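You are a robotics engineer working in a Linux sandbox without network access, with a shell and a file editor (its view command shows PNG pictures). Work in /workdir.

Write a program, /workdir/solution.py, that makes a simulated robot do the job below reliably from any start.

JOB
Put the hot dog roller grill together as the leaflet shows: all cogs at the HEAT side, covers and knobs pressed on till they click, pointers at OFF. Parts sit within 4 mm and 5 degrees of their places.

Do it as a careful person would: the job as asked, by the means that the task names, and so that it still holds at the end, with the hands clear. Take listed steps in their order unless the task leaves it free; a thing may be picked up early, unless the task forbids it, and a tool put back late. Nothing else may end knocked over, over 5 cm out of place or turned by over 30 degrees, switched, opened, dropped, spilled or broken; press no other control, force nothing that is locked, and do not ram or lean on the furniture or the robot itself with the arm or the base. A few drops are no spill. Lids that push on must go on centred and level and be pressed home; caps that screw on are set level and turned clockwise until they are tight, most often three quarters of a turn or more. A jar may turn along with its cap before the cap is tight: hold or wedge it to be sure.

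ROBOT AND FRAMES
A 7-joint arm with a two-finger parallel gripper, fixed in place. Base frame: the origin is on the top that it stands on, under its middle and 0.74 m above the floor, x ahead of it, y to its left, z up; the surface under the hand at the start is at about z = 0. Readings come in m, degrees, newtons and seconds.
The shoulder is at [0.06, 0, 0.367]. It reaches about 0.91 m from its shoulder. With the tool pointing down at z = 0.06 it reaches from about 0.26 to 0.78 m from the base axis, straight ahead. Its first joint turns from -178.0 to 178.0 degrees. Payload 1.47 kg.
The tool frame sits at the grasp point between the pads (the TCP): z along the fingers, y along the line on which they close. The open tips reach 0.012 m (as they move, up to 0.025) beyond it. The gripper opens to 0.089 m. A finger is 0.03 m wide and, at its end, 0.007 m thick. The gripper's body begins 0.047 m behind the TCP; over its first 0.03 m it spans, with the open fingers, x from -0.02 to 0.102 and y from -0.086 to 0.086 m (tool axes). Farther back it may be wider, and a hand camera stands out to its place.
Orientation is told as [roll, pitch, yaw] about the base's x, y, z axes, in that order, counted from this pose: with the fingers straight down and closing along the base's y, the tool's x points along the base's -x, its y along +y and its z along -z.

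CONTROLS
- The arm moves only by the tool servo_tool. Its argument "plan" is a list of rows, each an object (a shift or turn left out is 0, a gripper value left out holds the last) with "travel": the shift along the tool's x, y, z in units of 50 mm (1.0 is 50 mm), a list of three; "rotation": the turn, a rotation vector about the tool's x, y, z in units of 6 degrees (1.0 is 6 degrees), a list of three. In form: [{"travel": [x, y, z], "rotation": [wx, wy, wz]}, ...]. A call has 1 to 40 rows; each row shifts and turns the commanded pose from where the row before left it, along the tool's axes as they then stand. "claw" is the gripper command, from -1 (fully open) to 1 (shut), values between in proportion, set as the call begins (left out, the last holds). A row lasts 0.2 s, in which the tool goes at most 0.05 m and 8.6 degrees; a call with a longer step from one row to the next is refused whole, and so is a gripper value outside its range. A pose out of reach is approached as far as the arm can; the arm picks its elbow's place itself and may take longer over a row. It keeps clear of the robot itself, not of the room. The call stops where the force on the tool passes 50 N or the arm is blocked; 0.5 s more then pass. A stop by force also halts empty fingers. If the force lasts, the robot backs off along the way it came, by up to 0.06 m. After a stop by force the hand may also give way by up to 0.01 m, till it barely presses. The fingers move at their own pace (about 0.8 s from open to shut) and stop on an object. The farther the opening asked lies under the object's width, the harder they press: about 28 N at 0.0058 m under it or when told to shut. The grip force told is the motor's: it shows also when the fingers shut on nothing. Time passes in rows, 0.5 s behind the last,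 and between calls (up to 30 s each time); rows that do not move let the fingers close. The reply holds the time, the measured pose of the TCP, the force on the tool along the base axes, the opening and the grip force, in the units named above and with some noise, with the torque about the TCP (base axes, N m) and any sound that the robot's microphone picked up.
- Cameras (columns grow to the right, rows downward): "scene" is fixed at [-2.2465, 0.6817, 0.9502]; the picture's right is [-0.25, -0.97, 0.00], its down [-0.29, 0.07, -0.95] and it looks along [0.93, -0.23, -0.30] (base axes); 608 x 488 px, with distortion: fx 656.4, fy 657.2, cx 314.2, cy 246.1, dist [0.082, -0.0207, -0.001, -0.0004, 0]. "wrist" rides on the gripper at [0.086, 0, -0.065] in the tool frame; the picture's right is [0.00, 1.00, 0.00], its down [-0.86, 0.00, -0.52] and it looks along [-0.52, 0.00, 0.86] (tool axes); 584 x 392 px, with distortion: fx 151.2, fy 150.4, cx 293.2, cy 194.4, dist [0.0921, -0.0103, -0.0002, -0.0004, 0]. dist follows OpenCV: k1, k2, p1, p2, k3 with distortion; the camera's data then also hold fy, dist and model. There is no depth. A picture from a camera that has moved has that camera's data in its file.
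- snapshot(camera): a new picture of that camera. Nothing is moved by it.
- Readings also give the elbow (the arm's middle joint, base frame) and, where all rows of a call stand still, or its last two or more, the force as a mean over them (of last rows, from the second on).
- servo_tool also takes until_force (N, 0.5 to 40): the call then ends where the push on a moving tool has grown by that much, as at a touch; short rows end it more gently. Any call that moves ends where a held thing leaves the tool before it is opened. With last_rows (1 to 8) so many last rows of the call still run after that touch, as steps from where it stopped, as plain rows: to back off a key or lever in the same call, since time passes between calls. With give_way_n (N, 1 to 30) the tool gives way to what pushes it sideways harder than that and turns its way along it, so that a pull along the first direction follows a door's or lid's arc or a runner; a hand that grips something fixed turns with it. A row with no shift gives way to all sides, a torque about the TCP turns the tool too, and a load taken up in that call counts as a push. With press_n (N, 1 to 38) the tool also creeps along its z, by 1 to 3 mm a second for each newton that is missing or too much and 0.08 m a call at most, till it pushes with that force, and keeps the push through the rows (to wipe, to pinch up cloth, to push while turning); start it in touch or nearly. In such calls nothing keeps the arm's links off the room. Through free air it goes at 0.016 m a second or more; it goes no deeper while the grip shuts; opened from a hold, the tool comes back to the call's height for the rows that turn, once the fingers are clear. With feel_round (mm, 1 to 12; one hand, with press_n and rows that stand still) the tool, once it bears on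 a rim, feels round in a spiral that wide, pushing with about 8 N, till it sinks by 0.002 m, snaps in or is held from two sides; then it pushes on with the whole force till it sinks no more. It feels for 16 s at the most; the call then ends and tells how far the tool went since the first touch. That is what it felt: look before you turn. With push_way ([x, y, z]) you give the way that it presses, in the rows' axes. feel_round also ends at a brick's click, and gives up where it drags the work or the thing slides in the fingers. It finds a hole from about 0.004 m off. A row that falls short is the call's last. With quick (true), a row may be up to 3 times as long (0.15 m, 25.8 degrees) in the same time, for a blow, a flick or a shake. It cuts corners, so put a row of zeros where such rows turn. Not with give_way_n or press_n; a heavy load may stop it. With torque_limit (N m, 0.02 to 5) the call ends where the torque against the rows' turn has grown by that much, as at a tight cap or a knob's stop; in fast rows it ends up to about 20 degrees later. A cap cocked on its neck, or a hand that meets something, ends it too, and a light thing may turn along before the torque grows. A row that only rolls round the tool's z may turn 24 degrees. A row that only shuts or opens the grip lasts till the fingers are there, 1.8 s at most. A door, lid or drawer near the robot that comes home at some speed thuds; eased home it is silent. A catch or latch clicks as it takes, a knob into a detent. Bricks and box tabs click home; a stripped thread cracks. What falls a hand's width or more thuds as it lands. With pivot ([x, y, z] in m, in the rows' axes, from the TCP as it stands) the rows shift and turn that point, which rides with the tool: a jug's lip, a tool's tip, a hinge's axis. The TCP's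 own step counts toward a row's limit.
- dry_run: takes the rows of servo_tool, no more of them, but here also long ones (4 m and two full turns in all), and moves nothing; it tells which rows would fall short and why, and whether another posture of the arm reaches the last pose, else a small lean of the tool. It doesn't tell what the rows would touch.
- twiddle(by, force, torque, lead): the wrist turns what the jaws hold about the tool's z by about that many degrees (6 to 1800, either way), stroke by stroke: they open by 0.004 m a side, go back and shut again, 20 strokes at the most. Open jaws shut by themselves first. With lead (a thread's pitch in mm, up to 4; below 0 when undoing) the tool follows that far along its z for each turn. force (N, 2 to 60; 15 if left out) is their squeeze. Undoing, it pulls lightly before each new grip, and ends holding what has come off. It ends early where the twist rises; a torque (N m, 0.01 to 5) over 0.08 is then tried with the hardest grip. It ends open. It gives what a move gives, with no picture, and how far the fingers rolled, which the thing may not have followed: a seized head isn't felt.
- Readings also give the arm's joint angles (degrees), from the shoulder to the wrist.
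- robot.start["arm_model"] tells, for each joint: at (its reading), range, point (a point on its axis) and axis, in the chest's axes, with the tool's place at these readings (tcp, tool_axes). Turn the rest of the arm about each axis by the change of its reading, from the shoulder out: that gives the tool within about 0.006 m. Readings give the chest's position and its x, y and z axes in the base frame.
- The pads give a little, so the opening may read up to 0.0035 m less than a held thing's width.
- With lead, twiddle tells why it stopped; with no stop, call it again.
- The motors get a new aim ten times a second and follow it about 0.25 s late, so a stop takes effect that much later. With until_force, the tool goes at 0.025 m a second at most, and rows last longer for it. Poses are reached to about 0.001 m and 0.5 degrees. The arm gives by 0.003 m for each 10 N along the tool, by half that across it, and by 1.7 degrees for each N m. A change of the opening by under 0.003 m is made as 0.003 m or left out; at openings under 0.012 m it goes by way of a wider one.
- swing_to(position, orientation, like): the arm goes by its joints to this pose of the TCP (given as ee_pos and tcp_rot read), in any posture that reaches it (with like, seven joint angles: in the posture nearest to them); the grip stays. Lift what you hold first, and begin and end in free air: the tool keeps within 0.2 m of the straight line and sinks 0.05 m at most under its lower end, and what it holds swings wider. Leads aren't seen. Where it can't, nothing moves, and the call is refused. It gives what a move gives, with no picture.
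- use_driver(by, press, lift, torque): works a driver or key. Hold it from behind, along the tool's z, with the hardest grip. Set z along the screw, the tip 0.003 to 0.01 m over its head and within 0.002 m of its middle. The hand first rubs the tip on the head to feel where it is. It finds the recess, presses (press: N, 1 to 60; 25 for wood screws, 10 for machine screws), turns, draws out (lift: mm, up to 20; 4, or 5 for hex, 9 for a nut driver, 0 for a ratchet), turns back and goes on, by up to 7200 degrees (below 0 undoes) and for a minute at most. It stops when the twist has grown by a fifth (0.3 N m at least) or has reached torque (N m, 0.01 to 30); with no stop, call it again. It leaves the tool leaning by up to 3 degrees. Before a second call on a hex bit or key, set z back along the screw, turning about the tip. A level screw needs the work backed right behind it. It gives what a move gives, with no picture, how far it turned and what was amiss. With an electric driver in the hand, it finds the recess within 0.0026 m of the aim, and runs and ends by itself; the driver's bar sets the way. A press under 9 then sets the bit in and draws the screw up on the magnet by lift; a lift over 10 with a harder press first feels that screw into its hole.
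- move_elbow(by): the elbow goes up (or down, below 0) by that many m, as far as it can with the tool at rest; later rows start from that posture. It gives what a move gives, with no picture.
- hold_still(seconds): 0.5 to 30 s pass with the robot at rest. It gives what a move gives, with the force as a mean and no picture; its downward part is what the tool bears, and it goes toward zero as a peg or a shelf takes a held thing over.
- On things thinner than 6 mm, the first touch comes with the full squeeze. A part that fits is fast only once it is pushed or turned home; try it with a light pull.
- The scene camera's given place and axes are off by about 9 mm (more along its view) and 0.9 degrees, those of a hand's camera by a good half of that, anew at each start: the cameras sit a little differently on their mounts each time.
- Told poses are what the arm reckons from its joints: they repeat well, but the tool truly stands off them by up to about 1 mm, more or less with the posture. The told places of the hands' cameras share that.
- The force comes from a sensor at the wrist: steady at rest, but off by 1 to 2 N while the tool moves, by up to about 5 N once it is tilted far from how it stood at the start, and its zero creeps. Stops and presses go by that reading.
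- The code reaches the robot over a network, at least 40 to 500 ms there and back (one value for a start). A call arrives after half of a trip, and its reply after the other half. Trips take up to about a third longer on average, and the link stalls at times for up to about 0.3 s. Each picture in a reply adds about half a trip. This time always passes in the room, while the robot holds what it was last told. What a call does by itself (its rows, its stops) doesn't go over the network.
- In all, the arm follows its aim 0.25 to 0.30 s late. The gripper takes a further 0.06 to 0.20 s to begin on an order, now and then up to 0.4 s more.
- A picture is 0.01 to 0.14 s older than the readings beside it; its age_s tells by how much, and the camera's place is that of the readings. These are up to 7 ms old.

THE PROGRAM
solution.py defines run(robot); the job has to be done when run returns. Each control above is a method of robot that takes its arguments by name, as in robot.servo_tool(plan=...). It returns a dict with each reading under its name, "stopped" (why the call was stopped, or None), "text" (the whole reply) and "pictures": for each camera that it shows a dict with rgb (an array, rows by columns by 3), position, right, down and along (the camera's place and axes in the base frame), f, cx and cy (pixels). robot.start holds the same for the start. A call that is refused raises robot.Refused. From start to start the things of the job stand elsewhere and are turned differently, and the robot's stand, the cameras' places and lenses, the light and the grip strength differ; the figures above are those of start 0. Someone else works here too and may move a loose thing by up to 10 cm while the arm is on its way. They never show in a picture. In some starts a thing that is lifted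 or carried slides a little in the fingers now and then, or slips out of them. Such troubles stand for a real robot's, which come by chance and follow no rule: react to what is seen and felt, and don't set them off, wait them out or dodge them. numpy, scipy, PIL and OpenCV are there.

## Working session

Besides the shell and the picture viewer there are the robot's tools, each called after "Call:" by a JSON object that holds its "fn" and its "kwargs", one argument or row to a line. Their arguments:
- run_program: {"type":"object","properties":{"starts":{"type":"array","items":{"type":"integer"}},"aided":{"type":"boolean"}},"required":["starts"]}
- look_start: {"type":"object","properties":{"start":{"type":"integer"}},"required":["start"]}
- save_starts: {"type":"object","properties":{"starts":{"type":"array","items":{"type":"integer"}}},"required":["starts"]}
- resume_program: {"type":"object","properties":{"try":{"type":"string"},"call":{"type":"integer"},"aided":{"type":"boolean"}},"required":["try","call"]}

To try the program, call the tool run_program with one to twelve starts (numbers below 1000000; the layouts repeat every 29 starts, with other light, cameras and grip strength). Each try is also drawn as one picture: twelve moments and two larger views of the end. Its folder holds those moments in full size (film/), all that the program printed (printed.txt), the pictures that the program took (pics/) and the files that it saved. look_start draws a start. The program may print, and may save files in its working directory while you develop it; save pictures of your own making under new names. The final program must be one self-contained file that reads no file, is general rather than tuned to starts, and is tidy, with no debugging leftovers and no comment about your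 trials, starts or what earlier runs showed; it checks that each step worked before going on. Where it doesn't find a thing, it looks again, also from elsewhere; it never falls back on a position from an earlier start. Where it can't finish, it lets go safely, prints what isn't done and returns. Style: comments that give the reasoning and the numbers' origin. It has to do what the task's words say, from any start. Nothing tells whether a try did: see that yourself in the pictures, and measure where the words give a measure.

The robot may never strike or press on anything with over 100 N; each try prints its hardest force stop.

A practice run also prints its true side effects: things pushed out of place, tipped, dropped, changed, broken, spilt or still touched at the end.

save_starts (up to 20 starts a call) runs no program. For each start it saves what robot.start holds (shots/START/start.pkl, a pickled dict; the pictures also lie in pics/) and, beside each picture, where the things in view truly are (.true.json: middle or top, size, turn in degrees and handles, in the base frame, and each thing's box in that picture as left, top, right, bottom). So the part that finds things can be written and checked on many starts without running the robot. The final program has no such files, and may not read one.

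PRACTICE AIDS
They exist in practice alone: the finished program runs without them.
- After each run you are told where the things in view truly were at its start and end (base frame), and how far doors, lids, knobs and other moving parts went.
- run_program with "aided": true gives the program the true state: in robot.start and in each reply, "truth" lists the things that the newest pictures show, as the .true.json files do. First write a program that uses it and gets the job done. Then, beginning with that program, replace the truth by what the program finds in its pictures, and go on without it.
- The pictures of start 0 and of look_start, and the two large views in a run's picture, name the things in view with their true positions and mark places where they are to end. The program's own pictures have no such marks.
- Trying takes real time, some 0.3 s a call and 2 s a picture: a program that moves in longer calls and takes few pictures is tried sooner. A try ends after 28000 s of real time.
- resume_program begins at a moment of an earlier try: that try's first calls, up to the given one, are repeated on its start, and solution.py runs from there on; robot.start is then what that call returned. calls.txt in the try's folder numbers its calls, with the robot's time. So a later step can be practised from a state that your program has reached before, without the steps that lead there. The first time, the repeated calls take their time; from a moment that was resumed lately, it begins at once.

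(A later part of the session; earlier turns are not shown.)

```bash
cd /workdir && ls && wc -l src/*.py dbg.py && cat build.sh && cat src/a_geom.py src/b_view.py
```

```text
__pycache__
ba0.py
base0.py
base1.py
build.sh
cal2.pkl
cal2b.pkl
dbg.py
e1.py
e2.py
e3.py
e4.py
geo.py
h2.npy
k0.py
kin0.py
lib.py
m2.py
meas.py
old_arm.py
pics
pp.sh
runs
shots
solution.py
src
src_v1
start0
t1.py
t10.py
t11.py
t12.py
t13.py
t14.py
t15.py
t2.py
t3.py
t4.py
t5.py
t6.py
t7.py
t8.py
t9.py
tab.py
tp.py
tr.sh
tw.py
tw2.py
tw3.py
v
vv.py
   89 src/a_geom.py
  282 src/b_view.py
  305 src/c_models.py
  189 src/d_arm.py
  111 src/e_room.py
  165 src/f_plan.py
  279 src/g_job.py
   47 dbg.py
 1467 total
cd /workdir; cat src/[a-y]_*.py dbg.py > solution.py; python3 -m py_compile solution.py
import functools
import itertools
import operator

import cv2
import numpy as np
from scipy.ndimage import gaussian_filter1d, map_coordinates
from scipy.optimize import least_squares
from scipy.spatial.transform import Rotation

MM = 0.001


# ---------------------------------------------------------------- frames

def frame(x=0.0, y=0.0, z=0.0, yaw=0.0):
    """A 4 x 4 pose: a shift (m) and a turn about z (degrees)."""
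    return nudge([x, y, z, 0, 0, np.radians(yaw)])


def nudge(v):
    """A 4 x 4 pose from a shift (m) and a rotation vector (rad)."""
    T = np.eye(4)
    T[:3, :3] = Rotation.from_rotvec(v[3:]).as_matrix()
    T[:3, 3] = v[:3]
    return T


def tilt(about_x=0.0, about_y=0.0):
    return nudge([0, 0, 0, np.radians(about_x), np.radians(about_y), 0])


def apply(T, points):
    """Points moved by a pose, or by each of a stack of poses."""
    shift = T[:3, 3] if T.ndim == 2 else T[:, None, :3, 3]
    return np.asarray(points, float) @ T[..., :3, :3].swapaxes(-1, -2) + shift


inv = np.linalg.inv


def wrap(degrees):
    return (degrees + 180) % 360 - 180


def heading(v):
    return np.degrees(np.arctan2(v[1], v[0]))


def apart(A, B):
    """Distance (m) and angle (degrees) between two poses."""
    turn = Rotation.from_matrix(A[:3, :3].T @ B[:3, :3]).magnitude()
    return np.linalg.norm(A[:3, 3] - B[:3, 3]), np.degrees(turn)


def box(xs, ys, zs):
    """Lower and upper corner (m) of a box whose ranges are given in mm."""
    return np.sort(np.array([xs, ys, zs], float).T, axis=0) * MM


def corners(b):
    return np.array(list(itertools.product(*b.T)))


def filled(b, spacing):
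    """A grid of points through a box, its faces included."""
    return np.array(list(itertools.product(
        *[np.linspace(lo, hi, int((hi - lo) / spacing) + 2) for lo, hi in b.T])))


def ring(radius, z, x=0.0, y=0.0, n=32):
    """Corners (m) of a level circle given in mm, counter-clockwise from above."""
    a = np.arange(n) * 2 * np.pi / n
    return np.c_[x + radius * np.cos(a), y + radius * np.sin(a), np.full(n, z)] * MM


def distance(points, T, b):
    """How far points are from the box b that stands at the pose T; below 0 inside."""
    d = abs((points - T[:3, 3]) @ T[:3, :3] - b.mean(0)) - (b[1] - b[0]) / 2
    return np.linalg.norm(np.maximum(d, 0), axis=-1) + np.minimum(d.max(-1), 0)


def crosses(start, ends, b):
    """Which lines from start to ends pass through the box b."""
    d = ends - start
    d = np.where(np.abs(d) < 1e-9, 1e-9, d)
    t0, t1 = (b[0] - start) / d, (b[1] - start) / d
    enter, leave = np.minimum(t0, t1).max(-1), np.maximum(t0, t1).min(-1)
    return (enter < leave) & (enter < 1) & (leave > 0)


# ---------------------------------------------------------------- pictures

def hand_boxes(gap):
    """Boxes (tool frame) that hold all of the hand that the wrist camera can see."""
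    half = gap / 2 / MM
    parts = [box((-40, 30), (-90, 90), (-200, -40))]
    for s in (-1, 1):
        parts.append(box((-18, 18), (s * (half - 1.5), s * (half + 15)), (-45, 28)))
        parts.append(box((-15, 15), (s * (half - 1.5), s * (half + 45)), (-60, -12)))
    return parts


class View:
    """A wrist picture with its lens, and the hand's state when it was taken."""

    def __init__(self, picture, tool, gap, mount):
        self.rgb = picture['rgb'].astype(np.float32)
        axes = np.array([picture['right'], picture['down'], picture['along']], float).T
        self.told = np.eye(4)
        self.told[:3, :3] = Rotation.from_matrix(axes).as_matrix()
        self.told[:3, 3] = picture['position']
        self.focal = np.array([picture['f'], picture['fy']])
        self.centre = np.array([picture['cx'], picture['cy']])
        self.dist = picture['dist']
        self.tool, self.gap = tool, gap
        self.mount = mount      # the mount's error; all views share this one array
        r, g, b = self.rgb.transpose(2, 0, 1)
        # Red paint is dark in green; black plastic is dark in red; steel has none of the
        # warmth of the table or the paint, nor their tint, which also holds in shade.
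        self.channels = {'green': g, 'red': r, 'warmth': r - b,
                         'tint': 250 * np.log((r + g + 16) / (2 * b + 16))}

    @property
    def eye(self):
        return self.told @ self.mount

    def lens(self, q):
        """Pixels of points in the camera's frame; far off the picture if out of view."""
        depth = np.maximum(q[..., 2], 1e-4)
        x, y = q[..., 0] / depth, q[..., 1] / depth
        r2 = x * x + y * y
        k1, k2, p1, p2 = self.dist[:4]
        g = 1 + k1 * r2 + k2 * r2 * r2
        uv = np.stack([x * g + 2 * p1 * x * y + p2 * (r2 + 2 * x * x),
                       y * g + p1 * (r2 + 2 * y * y) + 2 * p2 * x * y], -1)
        return np.where(r2[..., None] < 5, uv * self.focal + self.centre, -1000.0)

    def pixels(self, points):
        return self.lens(apply(inv(self.eye), points))

    def read(self, channel, points):
        uv = self.pixels(points)
        return map_coordinates(self.channels[channel], [uv[..., 1], uv[..., 0]], order=1)

    def sees(self, points, screens=(), margin=3):
        """Which points are in the picture and behind neither the hand nor a (pose, box)."""
        uv = self.pixels(points)
        size = np.array(self.rgb.shape[1::-1])
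        seen = ((uv > margin) & (uv < size - 1 - margin)).all(-1)
        for T, b in [(self.tool, b) for b in hand_boxes(self.gap)] + list(screens):
            back = inv(T)
            seen &= ~crosses(apply(back, self.eye[:3, 3]), apply(back, points), b)
        return seen


def outline(points, to_camera):
    """The silhouette of a convex solid, as edges with the solid on their dark side."""
    q = apply(to_camera, points)
    flat = (q[:, :2] / np.maximum(q[:, 2:], 1e-3)).astype(np.float32)
    return loop(points[cv2.convexHull(flat, clockwise=True, returnPoints=False)[:, 0]])


def loop(points):
    return np.stack([points, np.roll(points, -1, 0)], 1)


def edge_points(edges, spacing):
    """Evenly spread points on edges (n x 2 x 3), and the edges' directions there."""
    along = edges[:, 1] - edges[:, 0]
    length = np.linalg.norm(along, axis=1)
    ends = np.cumsum(length)
    s = np.arange(spacing / 2, ends[-1], spacing)
    i = np.searchsorted(ends, s)
    way = along[i] / length[i, None]
    return edges[i, 1] - way * (ends[i] - s)[:, None], way


def visible_edges(view, model, pose, screens):
    """For each group of a model's edges its channel, the points that the view shows
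    (in the model's frame) and their normals in the picture, from dark to light.

    A model maps the pose in the camera's frame to groups of (channel, edges,
    spacing of the points, boxes of its own that can hide them).
    """
    M = inv(view.eye) @ pose
    for channel, edges, spacing, own in model(M):
        P, way = edge_points(edges, spacing)
        keep = view.sees(apply(pose, P), [(pose, b) for b in own] + list(screens))
        if keep.any():
            P, way = P[keep], way[keep]
            along = view.lens(apply(M, P + 1e-5 * way)) - view.lens(apply(M, P))
            yield channel, P, along[:, ::-1] * [-1, 1] / np.linalg.norm(along, axis=1)[:, None]


def find_edges(view, channel, uv, normal, reach):
    """For each pixel the offset along its normal to the next step from dark to light."""
    s = np.arange(-reach - 2, reach + 2.01, 0.5)
    side = normal[:, ::-1] * [1, -1]
    at = (uv[:, None, None] + s[:, None, None] * normal[:, None, None]
          + np.array([-1, 0, 1])[:, None] * side[:, None, None])
    profile = map_coordinates(view.channels[channel], [at[..., 1], at[..., 0]],
                              order=1, mode='nearest').mean(-1)
    slope = 2 * gaussian_filter1d(profile, 1.3, axis=1, order=1, mode='nearest')
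    peak = (slope >= np.roll(slope, 1, 1)) & (slope > np.roll(slope, -1, 1)) & (abs(s) <= reach)
    merit = np.where(peak, np.sqrt(np.maximum(slope, 0)) * np.exp(-(s / reach) ** 2), 0)
    k = np.clip(merit.argmax(1), 1, len(s) - 2)
    rows = np.arange(len(k))
    a, b, c = slope[rows, k - 1], slope[rows, k], slope[rows, k + 1]
    offset = s[k] + 0.25 * (a - c) / np.minimum(a - 2 * b + c, -1e-6)
    # Grain makes slopes of about 2 levels a pixel; from 15 on an edge counts in full.
    weight = np.clip((b - 3) / 12, 0, 1) * (merit.max(1) > 0)
    return np.where(weight > 0, offset, 0), weight


def measure(view, model, pose, reach, screens):
    """Edge offsets (px) of a model in a view, their weights, and their derivatives
    by a nudge of the thing (6) and of the camera's mount (6)."""
    M = inv(view.eye) @ pose
    out = [np.zeros((0, 14))]
    for channel, P, normal in visible_edges(view, model, pose, screens):
        Q = apply(M, P)
        uv = view.lens(Q)
        offset, weight = find_edges(view, channel, uv, normal, reach)
        J = np.stack([((view.lens(Q + e) - uv) * normal).sum(1)
                      for e in 1e-5 * np.eye(3)], -1) / 1e-5
        own = J @ M[:3, :3]
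        out.append(np.c_[offset, weight, own, np.cross(P, own), -J, -np.cross(Q, J)])
    return np.vstack(out)


def fit(views, model, pose, spread, reaches=(3, 2, 1.5), screens=(), axes=None, calibrate=False):
    """Settle a model on the edges in some views.

    spread tells how far the pose may be off along and about its own axes, or those
    of the frame axes (mm, degrees; 0 holds it fixed). With calibrate the camera's
    mount is fitted too.
    Returns the pose and the share of the visible edges that lie where they should.
    """
    sigma = np.r_[spread, [10, 10, 10, 1, 1, 1] if calibrate else np.zeros(6)]
    sigma = np.diag(sigma * np.tile(np.repeat([MM, np.radians(1)], 3), 2))
    if axes is not None:
        R, p = (inv(pose) @ axes)[:3, :3], (inv(pose) @ axes)[:3, 3]
        sigma[:6] = np.block([[R, np.cross(p, R.T).T], [0 * R, R]]) @ sigma[:6]
    moved = np.zeros(12)        # in units of sigma
    for reach in reaches:
        m = np.vstack([measure(v, model, pose, reach, screens) for v in views])
        if len(m) < 12:
            return pose, 0.0
        offset, weight, A = m[:, 0], m[:, 1], m[:, 2:] @ sigma
        step = np.zeros(12)
        for scale in np.geomspace(reach / 2, 0.5, 6):
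            # Neighbouring points share their errors, so each counts as if 1 px unsure.
            w = weight / (1 + ((offset - A @ step) / scale) ** 2)
            step = np.linalg.solve(A.T @ (A * w[:, None]) + np.eye(12),
                                   A.T @ (w * offset) - moved)
        moved += step
        pose = pose @ nudge(sigma[:6] @ step)
        if calibrate:
            views[0].mount[:] = views[0].mount @ nudge(sigma[6:] @ step)
    return pose, np.mean((weight > 0.1) & (abs(offset - A @ step) < 0.9))


def search(views, model, pose, ranges, screens=(), axes=None):
    """The pose on a grid round the given one whose edges match the pictures best.

    ranges maps an axis (0 to 5) of the pose, or of the frame axes, to (reach, step)
    in mm or degrees.
    """
    axes = pose if axes is None else axes
    steps = [np.arange(-ranges[k][0], ranges[k][0] + 1e-6, ranges[k][1]) if k in ranges
             else [0.0] for k in range(6)]
    grid = np.array(list(itertools.product(*steps)))
    turns = Rotation.from_rotvec(grid[:, 3:], degrees=True).as_matrix()
    score = np.zeros(len(grid))
    for view in views:
        M = inv(view.eye) @ axes
        for channel, P, normal in visible_edges(view, model, pose, screens):
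            P, normal = apply(inv(axes) @ pose, P[::2]), normal[::2]
            soft = cv2.GaussianBlur(view.channels[channel], (0, 0), 1.3)
            slopes = np.dstack(np.gradient(soft)[::-1])
            uv = view.lens(apply(M, P @ turns.transpose(0, 2, 1) + grid[:, None, :3] * MM))
            uv = uv.astype(np.float32)
            slope = cv2.remap(slopes, uv[..., 0], uv[..., 1], cv2.INTER_LINEAR)
            score += np.sqrt(np.clip((slope * normal).sum(-1) - 1, 0, 16)).sum(1)
    best = grid[score.argmax()]
    return axes @ nudge(np.r_[best[:3] * MM, np.radians(best[3:])]) @ inv(axes) @ pose


# ---------------------------------------------------------------- maps of the table

def ramp(value, zero, one):
    return np.clip((value - zero) / (one - zero), 0, 1)


def hues(view):
    """Log ratios red to green and green to blue; shade and exposure leave them alone."""
    logs = np.log(cv2.GaussianBlur(view.rgb, (0, 0), 0.7) + 8)
    return logs[..., 0] - logs[..., 1], logs[..., 1] - logs[..., 2]


def table_hue(views):
    """The hue of the table in this light: that of the yellowest fifth of the pixels."""
    a, b = np.hstack([np.reshape(hues(v), (2, -1)) for v in views])
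    yellow = b - abs(a - 0.15)
    most = yellow > np.percentile(yellow, 80)
    return np.median(a[most]), np.median(b[most])


class Ground:
    """A square map of a level plane, merged from views. Each cell tells from 0 to 1
    how solid (unlike the table), red and dark it looks, and whether any view shows
    bare table there."""

    def __init__(self, views, hue, middle, half, z=0.014, cell=0.004, screens=()):
        s = np.arange(-half, half, cell)
        self.cell, self.origin = cell, np.asarray(middle[:2]) - half
        x, y = np.meshgrid(middle[0] + s, middle[1] + s, indexing='ij')
        self.points = np.dstack([x, y, np.full_like(x, z)])
        self.bare = np.zeros(x.shape, bool)
        total, sums = np.zeros(x.shape), np.zeros((3,) + x.shape)
        for view in views:
            uv = view.pixels(self.points).astype(np.float32)
            seen = uv[..., 0] > 0
            seen[seen] = view.sees(self.points[seen], screens)
            classes = cv2.remap(self.classify(view, hue), uv[..., 0], uv[..., 1],
                                cv2.INTER_LINEAR).transpose(2, 0, 1)
            self.bare |= seen & (classes[0] < 0.3)
            # Near views are the sharpest and the least slanted.
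            weight = seen / np.linalg.norm(self.points - view.eye[:3, 3], axis=-1) ** 8
            total += weight
            sums += weight * classes
        self.seen = total > 0
        self.solid, self.red, self.dark = sums / np.maximum(total, 1e-9)

    @staticmethod
    def classify(view, hue):
        # Grey things lie about 0.42 under the table in green to blue, the paint more
        # than 0.6 over it in red to green. Shadows keep 40 % of the table's brightness.
        a, b = hues(view)
        yellow = ramp(b - hue[1], -0.3, -0.15) * ramp(a - hue[0], 0.45, 0.25)
        bright = view.channels['red'] / np.average(view.channels['red'], weights=yellow + 1e-6)
        return np.dstack([1 - yellow * ramp(bright, 0.22, 0.35), ramp(a - hue[0], 0.25, 0.6),
                          ramp(bright, 0.6, 0.35)]).astype(np.float32)

    def read(self, layer, points):
        cells = (np.asarray(points)[..., :2] - self.origin) / self.cell
        return map_coordinates(layer, np.moveaxis(cells, -1, 0), order=1, mode='nearest')

    def match(self, layer, length, width, yaws, count):
        """The best places (x, y, yaw) for a rectangle (m) that is filled in a layer,
        with that layer empty round it."""
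        n = int((np.hypot(length, width) / 2 + 0.025) / self.cell)
        offsets = np.dstack([*np.mgrid[-n:n + 1, -n:n + 1], np.zeros((2 * n + 1,) * 2)]) * self.cell

        def outside(points, T):
            return (abs(apply(inv(T), points)[..., :2]) - [length / 2, width / 2]).max(-1)

        layer = np.where(self.seen, layer, 0.3).astype(np.float32)
        scores = []
        for yaw in yaws:
            d = outside(offsets, frame(yaw=yaw))
            core, band = 1.0 * (d < -0.003), 1.0 * ((d > 0.005) & (d < 0.018))
            scores.append(cv2.filter2D(layer, -1, core / core.sum() - band / band.sum()))
        best, which = np.max(scores, 0), np.argmax(scores, 0)
        places = []
        while len(places) < count and best.max() > 0.15:
            at = np.unravel_index(best.argmax(), best.shape)
            places.append((*self.points[at][:2], yaws[which[at]]))
            best[outside(self.points, frame(*places[-1][:2], 0, places[-1][2])) < 0.01] = 0
        return places
```

```bash
cd /workdir && cat src/c_models.py
```

```text
# ---------------------------------------------------------------- the grill
# Its frame: on the table under its middle, x toward SPEED, y toward the rear.
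# All sizes (mm) were measured in calibrated pictures from the wrist camera.

GRILL_WALLS = [box((s * 105, s * 134), (-73, 133), (0, 99)) for s in (-1, 1)]
GRILL_BODY = box((-135, 135), (-134, 134), (0, 50))
# The walls with their steel bearing blocks, and the pins for the covers.
GRILL_SOLIDS = ([GRILL_BODY] + [box((s * 102, s * 135), (-74, 134), (0, 100)) for s in (-1, 1)]
                + [box((x - 4, x + 4), (y - 4, y + 4), (100, 109))
                   for x in (-120, 120) for y in (-62, 122)])


def grill_edges(to_camera):
    """Borders of the red paint, which lies to the left of each edge."""
    x, y, _ = inv(to_camera)[:3, 3] / MM
    edges = [[(-100, -77, 50.4), (100, -77, 50.4)],         # the cream panel
             [(126, -130.9, 50.4), (-126, -130.9, 50.4)]]
    if y < 125:                                             # the floor's rear edge
        edges.append([(100, 133.2, 48.7), (-100, 133.2, 48.7)])
    for s in (-1, 1):
        side = [[(128, -80, 50.4), (128, -128, 50.4)]]      # the panel's end
        # steel beside red on the wall's top, between the slots
        side += [[(120.3, k + 9, 100.2), (120.3, k - 9, 100.2)] for k in (-24, 12, 48, 84)]
        if s * x < 125:                                     # outer edges, as outlines only
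            side += [[(134.3, -130, 48.7), (134.3, -80, 48.7)],
                     [(134.6, -70, 100.2), (134.6, 130, 100.2)]]
        edges += list((np.array(side) * [s, 1, 1])[:, ::s])
    return [('green', np.array(edges, float) * MM, 3 * MM, GRILL_WALLS)]


# ---------------------------------------------------------------- the parts
# A part's frame has its origin in the middle of its underside (a roller's on its
# axis) and x along its length (a knob's along its pointer, a roller's away from its cog).

DOWN = np.diag([-1.0, 1.0, -1.0, 1.0])      # the tool at orientation [0, 0, 0]
TIP = 0.025         # the tips' reach beyond the TCP at openings of up to 40 mm


def pinch(x, y, z, pitch):
    """The tool with its tips at a point (mm), closing along y, its camera toward -x.
    A pitch (degrees) above 0 raises the camera."""
    return frame(x * MM, y * MM, z * MM) @ tilt(about_y=pitch) @ frame(z=TIP) @ DOWN


def corner_drop(pitch):
    """How much lower (mm) a pitch brings the corner of a 30 mm wide finger."""
    return 15 * abs(np.sin(np.radians(pitch)))


def along_x(radius, x0, x1):
    """Corners of a cylinder (mm) round the x axis."""
    return np.vstack([ring(radius, x, n=24) for x in (x0, x1)])[:, [2, 0, 1]]


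class Part:
    """What all kinds of parts share. Each kind gives:
    size        its footprint (m), and bulk, a box round it;
    rest        the height of its origin where it lies loose;
    width       what the fingers hold, and opening, how far they open for it;
    grasps()    (tool pose in its frame, cost, whether it can be put in like that);
    likenesses  turns after which it looks the same;
    edges(M)    its model for fit().
    """
    rest, heights = 0.0, (0.0,)
    black, sag = False, 0.0
    likely = 0.6
    ranges = {0: (10, 2), 1: (8, 2), 5: (3, 1.5)}
    likenesses = [np.eye(4)]

    def layer(self, ground):
        return ground.solid * (ground.dark if self.black else 1 - ground.red)

    def guesses(self, pose, views, screens):
        """Full poses for a footprint that was found on a map."""
        return [pose]

    def plausible(self, pose, views, screens):
        return True

    def refine(self, pose, views, screens):
        return pose

    def in_hand(self, view, pose, screens):
        """Its pose in the fingers, in which it can slide but not move across."""
        pose = search([view], self.edges, pose, self.slips, screens, view.tool)
        return fit([view], self.edges, pose, self.slide, screens=screens, axes=view.tool)


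class Pan(Part):
    name = 'drip pan'
    size, bulk = (0.16, 0.16), box((-80, 80), (-80, 80), (0, 18))
    yaws = np.arange(0, 90, 5)
    width, opening, release = 0.003, 0.024, 0.014
    hover, seated, clicks = 0.03, 0.009, False
    slips, slide = {0: (8, 1)}, (2, 0, 0, 0, 0, 0)
    sag = 0.02
    likenesses = [frame(yaw=a) for a in (0, 90, 180, 270)]
    # The outside of the wall mirrors its surroundings, so the rim makes the outline.
    rim = np.vstack([ring(9, 18, 71 * sx, 71 * sy, n=16)[4 * k + np.arange(5) - 16]
                     for k, (sx, sy) in enumerate([(1, 1), (-1, 1), (-1, -1), (1, -1)])])

    def edges(self, to_camera):
        return [('tint', loop(self.rim), 3 * MM, [])]

    def in_hand(self, view, pose, screens):
        # Its far side sags, and comes level again when it is set down.
        far = [(view.tool, box((-200, 200), (s * 70, s * 200), (-30, 80))) for s in (-1, 1)]
        return super().in_hand(view, pose, screens + far)

    def grasps(self):
        # By the middle of a wall, with the tips just higher than the 4 mm guides.
        return [(frame(0, 0.0785, 0, spin) @ pinch(0, 0, 5.5 + corner_drop(pitch), pitch), 0, True)
                for spin in (0, 180) for pitch in (0, -12, 12)]


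class Roller(Part):
    name = 'roller'
    size, bulk = (0.2, 0.023), box((-119, 119), (-13, 13), (-13, 13))
    yaws = np.arange(0, 180, 4)
    rest, heights = 0.019, (0.0135, 0.024)      # on the table, in the cradle
    likely = 0.4
    ranges = {0: (15, 2.5), 1: (8, 2), 5: (4, 2)}
    width, opening, release = 0.023, 0.036, 0.028
    hover, seated, clicks = 0.034, 0.008, False
    likenesses = [tilt(about_x=a) for a in range(-35, 36, 5)]
    # The barrel's radius is 11.5 mm and the axles' 4, but their flanks mirror the table.
    barrel, cog = along_x(10, -90, 99), along_x(15.3, -101, -90)
    axles = [along_x(3.2, 100, 117), along_x(3.2, -117, -101)]
    barrel_box, cog_box = box((-89, 99), (-9, 9), (-9, 9)), box((-103, -88), (-13, 13), (-13, 13))

    def edges(self, to_camera):
        groups = [('tint', outline(self.barrel, to_camera), 3 * MM, [self.cog_box]),
                  ('red', outline(self.cog, to_camera), 1.5 * MM, [self.barrel_box])]
        roots = [box((-103, 102), (-11, 11), (-11, 11))]
        return groups + [('tint', outline(a, to_camera), 1.5 * MM, roots) for a in self.axles]

    def layer(self, ground):
        return super().layer(ground) * (1 - 0.5 * ground.dark)

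    def guesses(self, pose, views, screens):
        return [pose, pose @ frame(yaw=180)]

    @staticmethod
    def crest(view, pose, xs, radius=11.5):
        """Points across the side that faces a camera, at places (mm) along the axis."""
        facing = np.radians(heading(apply(inv(pose), view.eye[:3, 3])[1:]) + np.arange(-45, 46, 5))
        return apply(pose, MM * np.array(
            [[(x, radius * np.cos(a), radius * np.sin(a)) for a in facing] for x in xs]))

    def plausible(self, pose, views, screens):
        """The cog has about 0.4 of the barrel's brightness beside it, the plain end all of it."""
        verdicts = []
        for xs, black in (((-96, -83), True), ((94, 83), False)):
            crests = [(view, self.crest(view, pose, xs)) for view in views]
            light = [v.read('red', P).mean(1) for v, P in crests if v.sees(P, screens).all()]
            if light:
                verdicts.append((np.divide(*np.sum(light, 0)) < 0.67) == black)
        return bool(verdicts) and all(verdicts)

    def in_hand(self, view, pose, screens):
        """Find where the shine ends under the camera: on the axle, at its chamfer, and on the
        barrel, at its chamfer or the cog. Unlike outlines, that needs no plain background."""
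        outward = np.sign(apply(inv(pose), view.eye[:3, 3])[0])
        s = np.arange(-6, 6, 0.1)
        light = sum(view.read('red', self.crest(view, pose, outward * (end + s), radius)).mean(1)
                    for end, radius in ((116.7, 4), (99.3 if outward > 0 else 90, 11.5)))
        fall = -gaussian_filter1d(light, 4, order=1, mode='nearest')
        # Together they fall by over 40 levels a millimetre.
        return pose @ frame(outward * s[fall.argmax()] * MM), min(fall.max() / 4, 1)

    def grasps(self):
        # Off the middle, which brings the near end under the camera.
        return [(frame(yaw=spin) @ pinch(-off, 0, -depth, pitch), 7 - depth + (off - 16) / 6, True)
                for spin in (0, 180) for pitch in (0, -10, 12, 24) for depth in (7, 4) for off in (16, 28)]


class Cover(Part):
    name = 'bearing cover'
    size, bulk = (0.208, 0.03), box((-104, 104), (-15, 15), (0, 16))
    yaws = np.arange(0, 180, 4)
    black = True
    width, opening, release = 0.03, 0.044, 0.04
    hover, seated, clicks = 0.018, 0.005, True
    slips, slide = {0: (8, 1), 2: (4, 2), 4: (2, 1)}, (2, 0.3, 2, 0, 1.5, 0.3)
    likenesses = [np.eye(4), frame(yaw=180)]
    holes = np.vstack([loop(ring(4.4, 16, x, n=16)) for x in (-92, 92)])

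    def edges(self, to_camera):
        return [('red', outline(corners(self.bulk), to_camera), 3 * MM, []),
                ('red', self.holes, 3 * MM, [])]

    def grasps(self):
        # The tips stay 5 mm over its underside, clear of the cogs. Held near an end or
        # with leaning pads it can only be brought nearer, to be taken anew.
        out = [(pinch(-14, 0, 5 + corner_drop(pitch), pitch), 0, True) for pitch in (0, -10, 10, 20)]
        for x, pitch, roll in itertools.product((-55, 0, 55), (0, 15, 30), (0, -14, 14, -24, 24)):
            lift = 2 + corner_drop(pitch) + 29 * abs(np.sin(np.radians(roll)))
            out.append((frame(z=lift * MM) @ tilt(about_x=roll) @ pinch(x, 0, 0, pitch),
                        abs(roll) / 4 + abs(x) / 40, False))
        return out


class Knob(Part):
    name = 'control knob'
    size, bulk = (0.028, 0.028), box((-16, 16), (-16, 16), (0, 20))
    yaws = np.array([0])
    ranges = {}
    likely = 0.7
    black = True
    width, opening, release = 0.03, 0.044, 0.04
    hover, seated, clicks = 0.02, 0.006, True
    body = np.vstack([ring(15.5, 0), ring(13.7, 20)])
    # The pointer is lighter than what is round it, so its edges run clockwise.
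    bar = filled(box((0.3, 12.7), (-1.3, 1.3), (20.4, 20.4)), 0.6 * MM)[::2]
    pointer = loop(np.array([(0, 1.6, 20), (13, 1.6, 20), (13, -1.6, 20), (0, -1.6, 20)]) * MM)

    def edges(self, to_camera):
        return [('red', outline(self.body, to_camera), 2 * MM, []),
                ('red', self.pointer, 2 * MM, [])]

    def guesses(self, pose, views, screens):
        """The pointer lies along the lightest ray on the top."""
        pose = search(views, self.edges, pose, {0: (10, 1.5), 1: (10, 1.5)}, screens)
        rays = apply(pose, [ring(r, 20, n=120) for r in (5, 7, 9, 11)])
        light = sum(v.read('red', rays).mean(0) for v in views if v.sees(rays, screens).all())
        return [pose @ frame(yaw=3 * np.argmax(light))]

    def pointing(self, view, pose):
        """How many degrees the pointer is turned from a pose, and the share of the top's
        contrast that this explains. Blur skews the short bar in a slanted view, so a
        blurred bar is fitted to the pixels."""
        mask = np.zeros(view.rgb.shape[:2], np.uint8)
        cv2.fillConvexPoly(mask, view.pixels(apply(pose, ring(11.5, 20))).round().astype(np.int32), 1)
        at, light = np.argwhere(mask)[:, ::-1], view.channels['red'][mask > 0]

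        def misfit(p):
            x, y, yaw, blur = p
            uv = view.pixels(apply(pose @ frame(x * MM, y * MM, 0, yaw), self.bar))
            bar = np.exp(-((at[:, None] - uv) ** 2).sum(-1) / (2 * blur ** 2)).sum(1)
            A = np.c_[bar, np.ones(len(at)), at - at.mean(0)]
            return A @ np.linalg.lstsq(A, light, rcond=None)[0] - light

        best = least_squares(misfit, [0, 0, 0, 1.0], x_scale=[1, 1, 5, 0.3])
        return best.x[2], 1 - best.fun.var() / light.var()

    def refine(self, pose, views, screens):
        top = apply(pose, ring(13, 20.5))
        fits = [self.pointing(v, pose) for v in views if v.sees(top, screens).all()]
        print('    pointing', np.round(fits, 2).tolist())  # DEV
        turns = [turn for turn, explained in fits if explained > 0.85]
        return pose @ frame(yaw=np.mean(turns)) if turns else pose

    def in_hand(self, view, pose, screens):
        pose = search([view], self.edges, pose, {2: (5, 1)}, screens)
        return fit([view], self.edges, pose, (0.7, 0.7, 2, 0, 0, 0), screens=screens)

    def layer(self, ground):
        """Dark patches that are no longer than a knob seen at a slant."""
        dark = ground.dark.astype(np.float32)
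        n = int(0.07 / ground.cell)
        y, x = np.mgrid[-n:n + 1, -n:n + 1] / n
        lines = [(abs(x * np.sin(a) - y * np.cos(a)) < 0.6 / n) & (np.hypot(x, y) < 0.5)
                 for a in np.arange(12) * np.pi / 12]
        long = [cv2.morphologyEx(dark, cv2.MORPH_OPEN, k.astype(np.uint8)) for k in lines]
        return dark - np.max(long, 0)

    def grasps(self):
        return [(frame(yaw=spin) @ pinch(0, 0, max(z, 2.5 + corner_drop(pitch)), pitch), z / 4, True)
                for spin in range(0, 360, 5) for pitch in (0, -6, -12, -15, -17, -19, 10, 20, 30)
                for z in ((0, 11) if pitch < 0 else (0,))]


PAN, ROLLER, COVER, KNOB = Pan(), Roller(), Cover(), Knob()


def locate(kind, views, pose, screens, height=0):
    """Settle a part that lies within a centimetre of a pose. Its height is taken as known
    within so many mm: views from one side can't tell it."""
    best = pose, 0.0
    ranges = {**kind.ranges, 2: (height, 5)}
    for guess in kind.guesses(pose, views, screens):
        guess = search(views, kind.edges, guess, ranges, screens)
        guess, share = fit(views, kind.edges, guess, (5, 5, height, 0, 0, 5), screens=screens)
        if share > best[1] and kind.plausible(guess, views, screens):
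            best = guess, share
    return best


def detect(kind, views, ground, screens):
    """Poses of the parts of a kind that lie on a map, with their shares of good edges."""
    found, layer = [], kind.layer(ground)
    core = filled(np.outer([-0.3, 0.3], [*kind.size, 0]), 0.005)
    for x, y, yaw in ground.match(layer, *kind.size, kind.yaws, 12):
        pose = frame(x, y, kind.rest, yaw)
        marks = apply(pose, filled(kind.bulk, 0.02))
        near = sorted((v for v in views if v.sees(marks, screens).mean() > 0.55),
                      key=lambda v: np.linalg.norm(v.eye[:3, 3] - pose[:3, 3]))[:3]
        if near:
            pose, share = locate(kind, near, pose, screens, 5 if kind.rest else 0)
            pose[2, 3] = min(kind.heights, key=lambda z: abs(z - pose[2, 3]))
            if ground.read(layer, apply(pose, core)).mean() > 0.5:
                found.append((pose, share))
    return sorted(found, key=lambda f: -f[1])
```

```bash
cd /workdir && cat src/d_arm.py src/e_room.py
```

```text
# ---------------------------------------------------------------- the arm

SHOULDER = np.array([0.06, 0.0, 0.367])
# From the arm's model: shoulder to elbow, elbow to joint 6, joint 6 to the tool's
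# axis, and from there to the TCP.
UPPER_ARM, FOREARM, CRANK, HAND = 0.2977, 0.3512, 0.076, 0.247
OPEN = 0.0888
STILL = {'travel': [0, 0, 0]}


class Trouble(Exception):
    """A step did not go as planned; the caller looks again and retries."""


def polar(T):
    """Distance (m) and bearing (degrees) of a pose from the shoulder's upright."""
    v = T[:2, 3] - SHOULDER[:2]
    return np.hypot(*v), heading(v)


def shifted(T, by):
    """A pose shifted along the base's axes."""
    T = T.copy()
    T[:3, 3] += by
    return T


def raised(T, dz):
    return shifted(T, (0, 0, dz))


def hand_pose(r, bearing, z, roll=0.0, lean=0.0, side=0.0):
    """Fingers down, leaning outward and to the left (degrees). At roll 0 the camera
    is on the outer side."""
    return (frame(*SHOULDER[:2], z, bearing) @ frame(r) @ tilt(side, -lean)
            @ frame(yaw=180 - roll) @ DOWN)


def stance(T):
    """The arguments of hand_pose for a pose."""
    r, bearing = polar(T)
    R = frame(yaw=-bearing) @ T
    x, y, z = R[:3, 2]
    lean, side = np.array([x, y]) * np.degrees(np.arccos(min(-z, 1))) / max(np.hypot(x, y), 1e-9)
    roll = -heading((tilt(-side, lean) @ R)[:, 0])
    return np.array([r, bearing, T[2, 3], roll, lean, side])


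def moved(T, r, bearing, roll):
    """A pose brought to another place round the shoulder, with the tool's tilt as it is,
    so that a held part stays level."""
    return hand_pose(r, bearing, T[2, 3], roll) @ inv(hand_pose(*stance(T)[:4])) @ T


def sweep(A, B, steps=(0.02, 3, 0.02, 10, 10)):
    """Poses from A to B round the shoulder, at most so far apart in distance, bearing,
    height, roll and tilt. The roll never passes the wrist's stop at 180 degrees."""
    a, b = (np.r_[stance(T)[:4], Rotation.from_matrix(
        (inv(hand_pose(*stance(T)[:4])) @ T)[:3, :3]).as_rotvec(degrees=True)] for T in (A, B))
    s = np.linspace(a, b, int(max(abs(b - a) / np.r_[steps, steps[4], steps[4]])) + 2)
    poses = np.tile(np.eye(4), (len(s), 1, 1))
    poses[:, :3, :3] = (Rotation.from_rotvec(np.outer(s[:, 1] + 180 - s[:, 3], [0, 0, 1]), degrees=True)
                        .as_matrix() @ DOWN[:3, :3] @ Rotation.from_rotvec(s[:, 4:], degrees=True).as_matrix())
    bearing = np.radians(s[:, 1])
    poses[:, :3, 3] = np.c_[SHOULDER[:2] + s[:, :1] * np.c_[np.cos(bearing), np.sin(bearing)], s[:, 2]]
    return poses


def wrist(T):
    """Distance from the shoulder's upright and height over the shoulder of joint 6."""
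    x, y, z = T[:3, 3] - HAND * T[:3, 2] - SHOULDER
    lean = np.radians(stance(T)[4])
    return np.hypot(x, y) - CRANK * np.cos(lean), z - CRANK * np.sin(lean)


def posture(T):
    """Rough joint angles for a pose, with the elbow up. The constants are the angles
    between the links and the joints' zeros."""
    out, up = wrist(T)
    d = np.clip(np.hypot(out, up), 0.06, UPPER_ARM + FOREARM - 1e-6)
    upper = heading([up, out]) - np.degrees(np.arccos(
        (UPPER_ARM ** 2 + d ** 2 - FOREARM ** 2) / (2 * UPPER_ARM * d)))
    bend = np.degrees(np.arccos(
        (d ** 2 - UPPER_ARM ** 2 - FOREARM ** 2) / (2 * UPPER_ARM * FOREARM)))
    _, bearing, _, roll, lean, _ = stance(T)
    return np.array([bearing, upper - 10.2, 0, bend + 22.9, 0, 167.2 - lean - upper - bend, roll])


def forearm(T):
    """Points along the middle of the links from the elbow to the hand."""
    bearing, upper = np.radians(posture(T)[:2] + [0, 10.2])
    elbow = SHOULDER + UPPER_ARM * np.array(
        [np.sin(upper) * np.cos(bearing), np.sin(upper) * np.sin(bearing), np.cos(upper)])
    return np.linspace(elbow, T[:3, 3] - HAND * T[:3, 2], 12)


class Arm:
    """The robot's controls in terms of 4 x 4 poses."""

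    def __init__(self, robot):
        self.robot, self.state = robot, robot.start
        self.aim = self.tool        # the commanded pose, from which servo rows count
        self.mount = np.eye(4)      # the error of the wrist camera's mount
        self.width = None           # of what the fingers hold

    @property
    def tool(self):
        T = np.eye(4)
        T[:3, :3] = Rotation.from_euler('xyz', self.state['tcp_rot'], degrees=True).as_matrix()
        T[:3, 3] = self.state['ee_pos']
        return T @ DOWN

    @property
    def gap(self):
        return self.state['finger_gap']

    def note(self, reply, aim):
        self.state, self.aim = reply, aim
        # Shut fingers that have lost their thing go on to an opening of 0.
        if self.width and self.gap < self.width / 2:
            self.width = None
            raise Trouble('the part slipped out of the fingers')

    def look(self):
        picture = self.robot.snapshot(camera='wrist')['pictures']['wrist']
        return View(picture, self.tool, self.gap, self.mount)

    def fingers(self, gap):
        self.width = None
        self.note(self.robot.servo_tool(plan=[STILL], claw=1 - 2 * gap / OPEN), self.aim)

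    def servo(self, target, step=0.03, **options):
        """Go straight at about step m a row, and come to rest. Close to the shoulder the
        arm can only fold far enough with its elbow out to one side."""
        for _ in range(2):
            self.run_rows(target, step, options)
            if not any(key.startswith('out of reach') for key in self.state):
                return
            self.aim = self.tool
            if self.state['joint angles'][3] < 170:
                break
            self.note(self.robot.move_elbow(by=-0.08), self.aim)
        raise Trouble('the arm fell short')

    def run_rows(self, target, step, options):
        start, move = self.aim, inv(self.aim) @ target
        distance, angle = apart(start, target)
        n = int(np.clip(np.ceil(max(distance / step, angle / 7)), 1, 38))
        shift, turn = move[:3, 3], Rotation.from_matrix(move[:3, :3]).as_rotvec()
        rows = [{'travel': (Rotation.from_rotvec(-k / n * turn).apply(shift) / n / 0.05).tolist(),
                 'rotation': (np.degrees(turn) / n / 6).tolist()} for k in range(n)]
        self.note(self.robot.servo_tool(plan=rows + [STILL] * 2, **options), target)
        stopped = self.state['stopped']
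        if 'give_way_n' in options or (stopped and distance < 0.001):
            self.aim = self.tool
        elif stopped:
            # The commanded pose stays on the line, as far along as the tool got.
            part = apply(inv(start), self.tool[:3, 3]) @ shift / distance ** 2
            self.aim = start @ nudge(part * np.r_[shift, turn])

    def swing(self, target):
        """Go by the joints. Servo moves let the elbow drift; low over the work it is
        brought back by only 15 degrees a time, so that the hand keeps its way."""
        like = posture(target)
        if min(target[2, 3], self.aim[2, 3]) < 0.28:
            drift = self.state['joint angles'] - posture(self.aim)
            like += drift * (1 - 15 / max(abs(drift[2]), 15))
        angles = Rotation.from_matrix((target @ DOWN)[:3, :3]).as_euler('xyz', degrees=True)
        self.note(self.robot.swing_to(position=target[:3, 3].tolist(), like=like.tolist(),
                                      orientation=angles.tolist()), target)
        if self.state['stopped']:
            self.aim = self.tool
            raise Trouble('the arm met something on its way')

    def glide(self, target):
        """Go round the shoulder through free air, in steps so short that a swing sags by
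        under 1 cm, or half of that with a part. Swings can't fold the arm as tightly as
        the servo does."""
        steps = (0.08, 30, 0.13, 45, 15) if self.width else (0.13, 50, 0.13, 110, 25)
        for pose in sweep(self.aim, target, steps)[1:]:
            try:
                if posture(pose)[3] < 176:
                    self.swing(pose)
                    continue
            except self.robot.Refused:
                pass
            self.servo(pose)


# ---------------------------------------------------------------- the room

BASE = np.eye(4)
# The robot's stand has a plate under which parts can lie, a foot, and the arm's column.
STAND = [box((-135, 133), (-133, 213), (70, 100)), box((-90, 90), (-90, 90), (0, 70)),
         box((2, 118), (-58, 58), (100, 440))]
# The leaflet covers 420 x 193 mm of the table; its face is 303 mm long and leans back 29 degrees.
LEAFLET_FOOT = (0.42, 0.193)
LEAFLET_FACE = frame(y=-0.0965) @ tilt(about_x=-29)
LEAFLET_BOX = box((-210, 210), (0, 150), (0, 303))


def spot_grill(views):
    """The middle of the largest patch of red within the arm's reach."""
    ground = Ground(views, table_hue(views), SHOULDER, 0.64, z=0.06, cell=0.008)
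    red = cv2.blur(ground.red, (25, 25))
    return frame(*ground.points[np.unravel_index(red.argmax(), red.shape)][:2])


def find_grill(view, seed, screens=()):
    """The grill's pose, however it is turned, within 6 cm of a seed; and the fit's share."""
    fits = []
    for yaw in range(0, 360, 30):
        pose = search([view], grill_edges, seed @ frame(yaw=yaw), {0: (60, 5), 1: (60, 5), 5: (15, 3)})
        fits.append(fit([view], grill_edges, pose, (10, 10, 10, 0, 0, 3), (4, 3, 2, 1.5), screens))
    return max(fits, key=lambda f: f[1])


def calibrate(close, others, grill):
    """Find the camera's mount and the grill's pose from views with the wrist at several rolls."""
    seen = []
    for view in close:
        pose = search([view], grill_edges, grill, {0: (21, 3), 1: (21, 3), 2: (10, 5), 5: (2, 2)})
        seen.append(fit([view], grill_edges, pose, (10, 10, 10, 0, 0, 2))[0])
    # A shift of the camera moves the grill's image by as much, in the camera's axes.
    A = np.vstack([np.c_[np.eye(3)[:, :2], -view.eye[:3, :3]] for view in close])
    x = np.linalg.lstsq(A, np.concatenate([T[:3, 3] for T in seen]), rcond=None)[0]
    close[0].mount[:] = close[0].mount @ frame(*x[2:])
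    grill = frame(*x[:2], 0, heading(sum(T[:, 0] for T in seen)))
    return fit(close + others, grill_edges, grill, (5, 5, 0, 0, 0, 2), (4, 3, 2, 1.5), calibrate=True)


class Room:
    """What is known of the table and the things on it."""

    def __init__(self, views, grill):
        self.hue = table_hue(views)
        self.grill = grill
        self.loose = []         # (kind, pose) of the parts on the table
        self.placed = []        # (kind, pose on the grill) of the parts that are in
        self.failures = []      # tool poses that did not work
        ground = self.ground = Ground(views, self.hue, (0.25, 0), 0.9)
        # The table is the hull of the large bare patches.
        bare = cv2.morphologyEx(ground.bare.astype(np.uint8), cv2.MORPH_OPEN, np.ones((7, 7)))
        patches = [p for p in cv2.findContours(bare, cv2.RETR_EXTERNAL, cv2.CHAIN_APPROX_NONE)[0]
                   if cv2.contourArea(p) * ground.cell ** 2 > 0.03]
        table = cv2.fillConvexPoly(np.zeros_like(bare), cv2.convexHull(np.vstack(patches)), 1)
        self.off_table = cv2.distanceTransform(1 - table, cv2.DIST_L2, 5) * ground.cell
        # The leaflet is the one large gap in it besides the grill and the stand.
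        known = np.min([distance(ground.points * [1, 1, 0] + [0, 0, z], T, b) for T, b, z in
                        [(grill, GRILL_BODY, 0.02), (BASE, STAND[0], 0.08)]], 0) < 0.01
        gap = ~ground.bare & ~known & (self.off_table < 0.03)
        ground.seen[:] = True
        x, y, yaw = ground.match(gap, *LEAFLET_FOOT, np.arange(0, 180, 2), 1)[0]
        foot = min((frame(x, y, 0, yaw + a) for a in (0, 180)),
                   key=lambda T: apply(inv(T), grill[:3, 3])[1])
        self.leaflet = foot @ LEAFLET_FACE

    def screens(self):
        """What can hide a loose part."""
        return ([(self.grill, b) for b in GRILL_SOLIDS[:3]] + [(BASE, b) for b in STAND]
                + [(self.leaflet, LEAFLET_BOX)])

    def fitted(self):
        """The parts that are in, as (pose, box)."""
        return [(self.grill @ pose, kind.bulk) for kind, pose in self.placed]

    def obstacles(self):
        return (self.screens() + [(self.grill, b) for b in GRILL_SOLIDS[3:]] + self.fitted()
                + [(pose, kind.bulk) for kind, pose in self.loose])

    def heights(self):
        """A map of how high things may be, with 16 mm to spare round them. Anywhere a small
        part may have been put, and what isn't bare may be a roller's cog in the cradle.
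        The leaflet and the arm's column are too high to pass over."""
        ground = self.ground
        heights = np.where(cv2.blur(1.0 * ground.bare, (3, 3)) > 0.5, 0.022, 0.04)
        for T, b in [(self.grill, b) for b in GRILL_SOLIDS] + self.fitted() + [(BASE, STAND[0])]:
            points = apply(T, corners(b))
            outline_ = cv2.convexHull(((points[:, :2] - ground.origin) / ground.cell)[:, ::-1].round().astype(np.int32))
            heights = np.maximum(heights, cv2.fillConvexPoly(0 * heights, outline_, points[:, 2].max()))
        return cv2.dilate(heights, cv2.getStructuringElement(cv2.MORPH_ELLIPSE, (9, 9)))

    def take_stock(self, views):
        """Find all the loose parts anew."""
        screens = self.screens()
        self.ground, higher = (Ground(views, self.hue, (0.25, 0), 0.9, z, screens=screens)
                               for z in (0.014, 0.022))
        self.loose = []
        for kind in (PAN, COVER, ROLLER, KNOB):
            ground = higher if kind.rest else self.ground
            ground.seen &= self.off_table < 0.005
            for pose, share in detect(kind, views, ground, screens):
                # Edges of things that are known already can look like another part.
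                marks = apply(pose, filled(kind.bulk, 0.01))
                taken = np.mean(np.min([distance(marks, *o) for o in self.obstacles()], 0) < 0.004)
                if share > kind.likely - 0.1 and taken < 0.3: print('    stock', kind.name, pose[:3, 3].round(3), round(heading(pose[:, 0])), round(share, 2), round(taken, 2))  # DEV
                if share > kind.likely and taken < 0.15:
                    self.loose.append((kind, pose))
```

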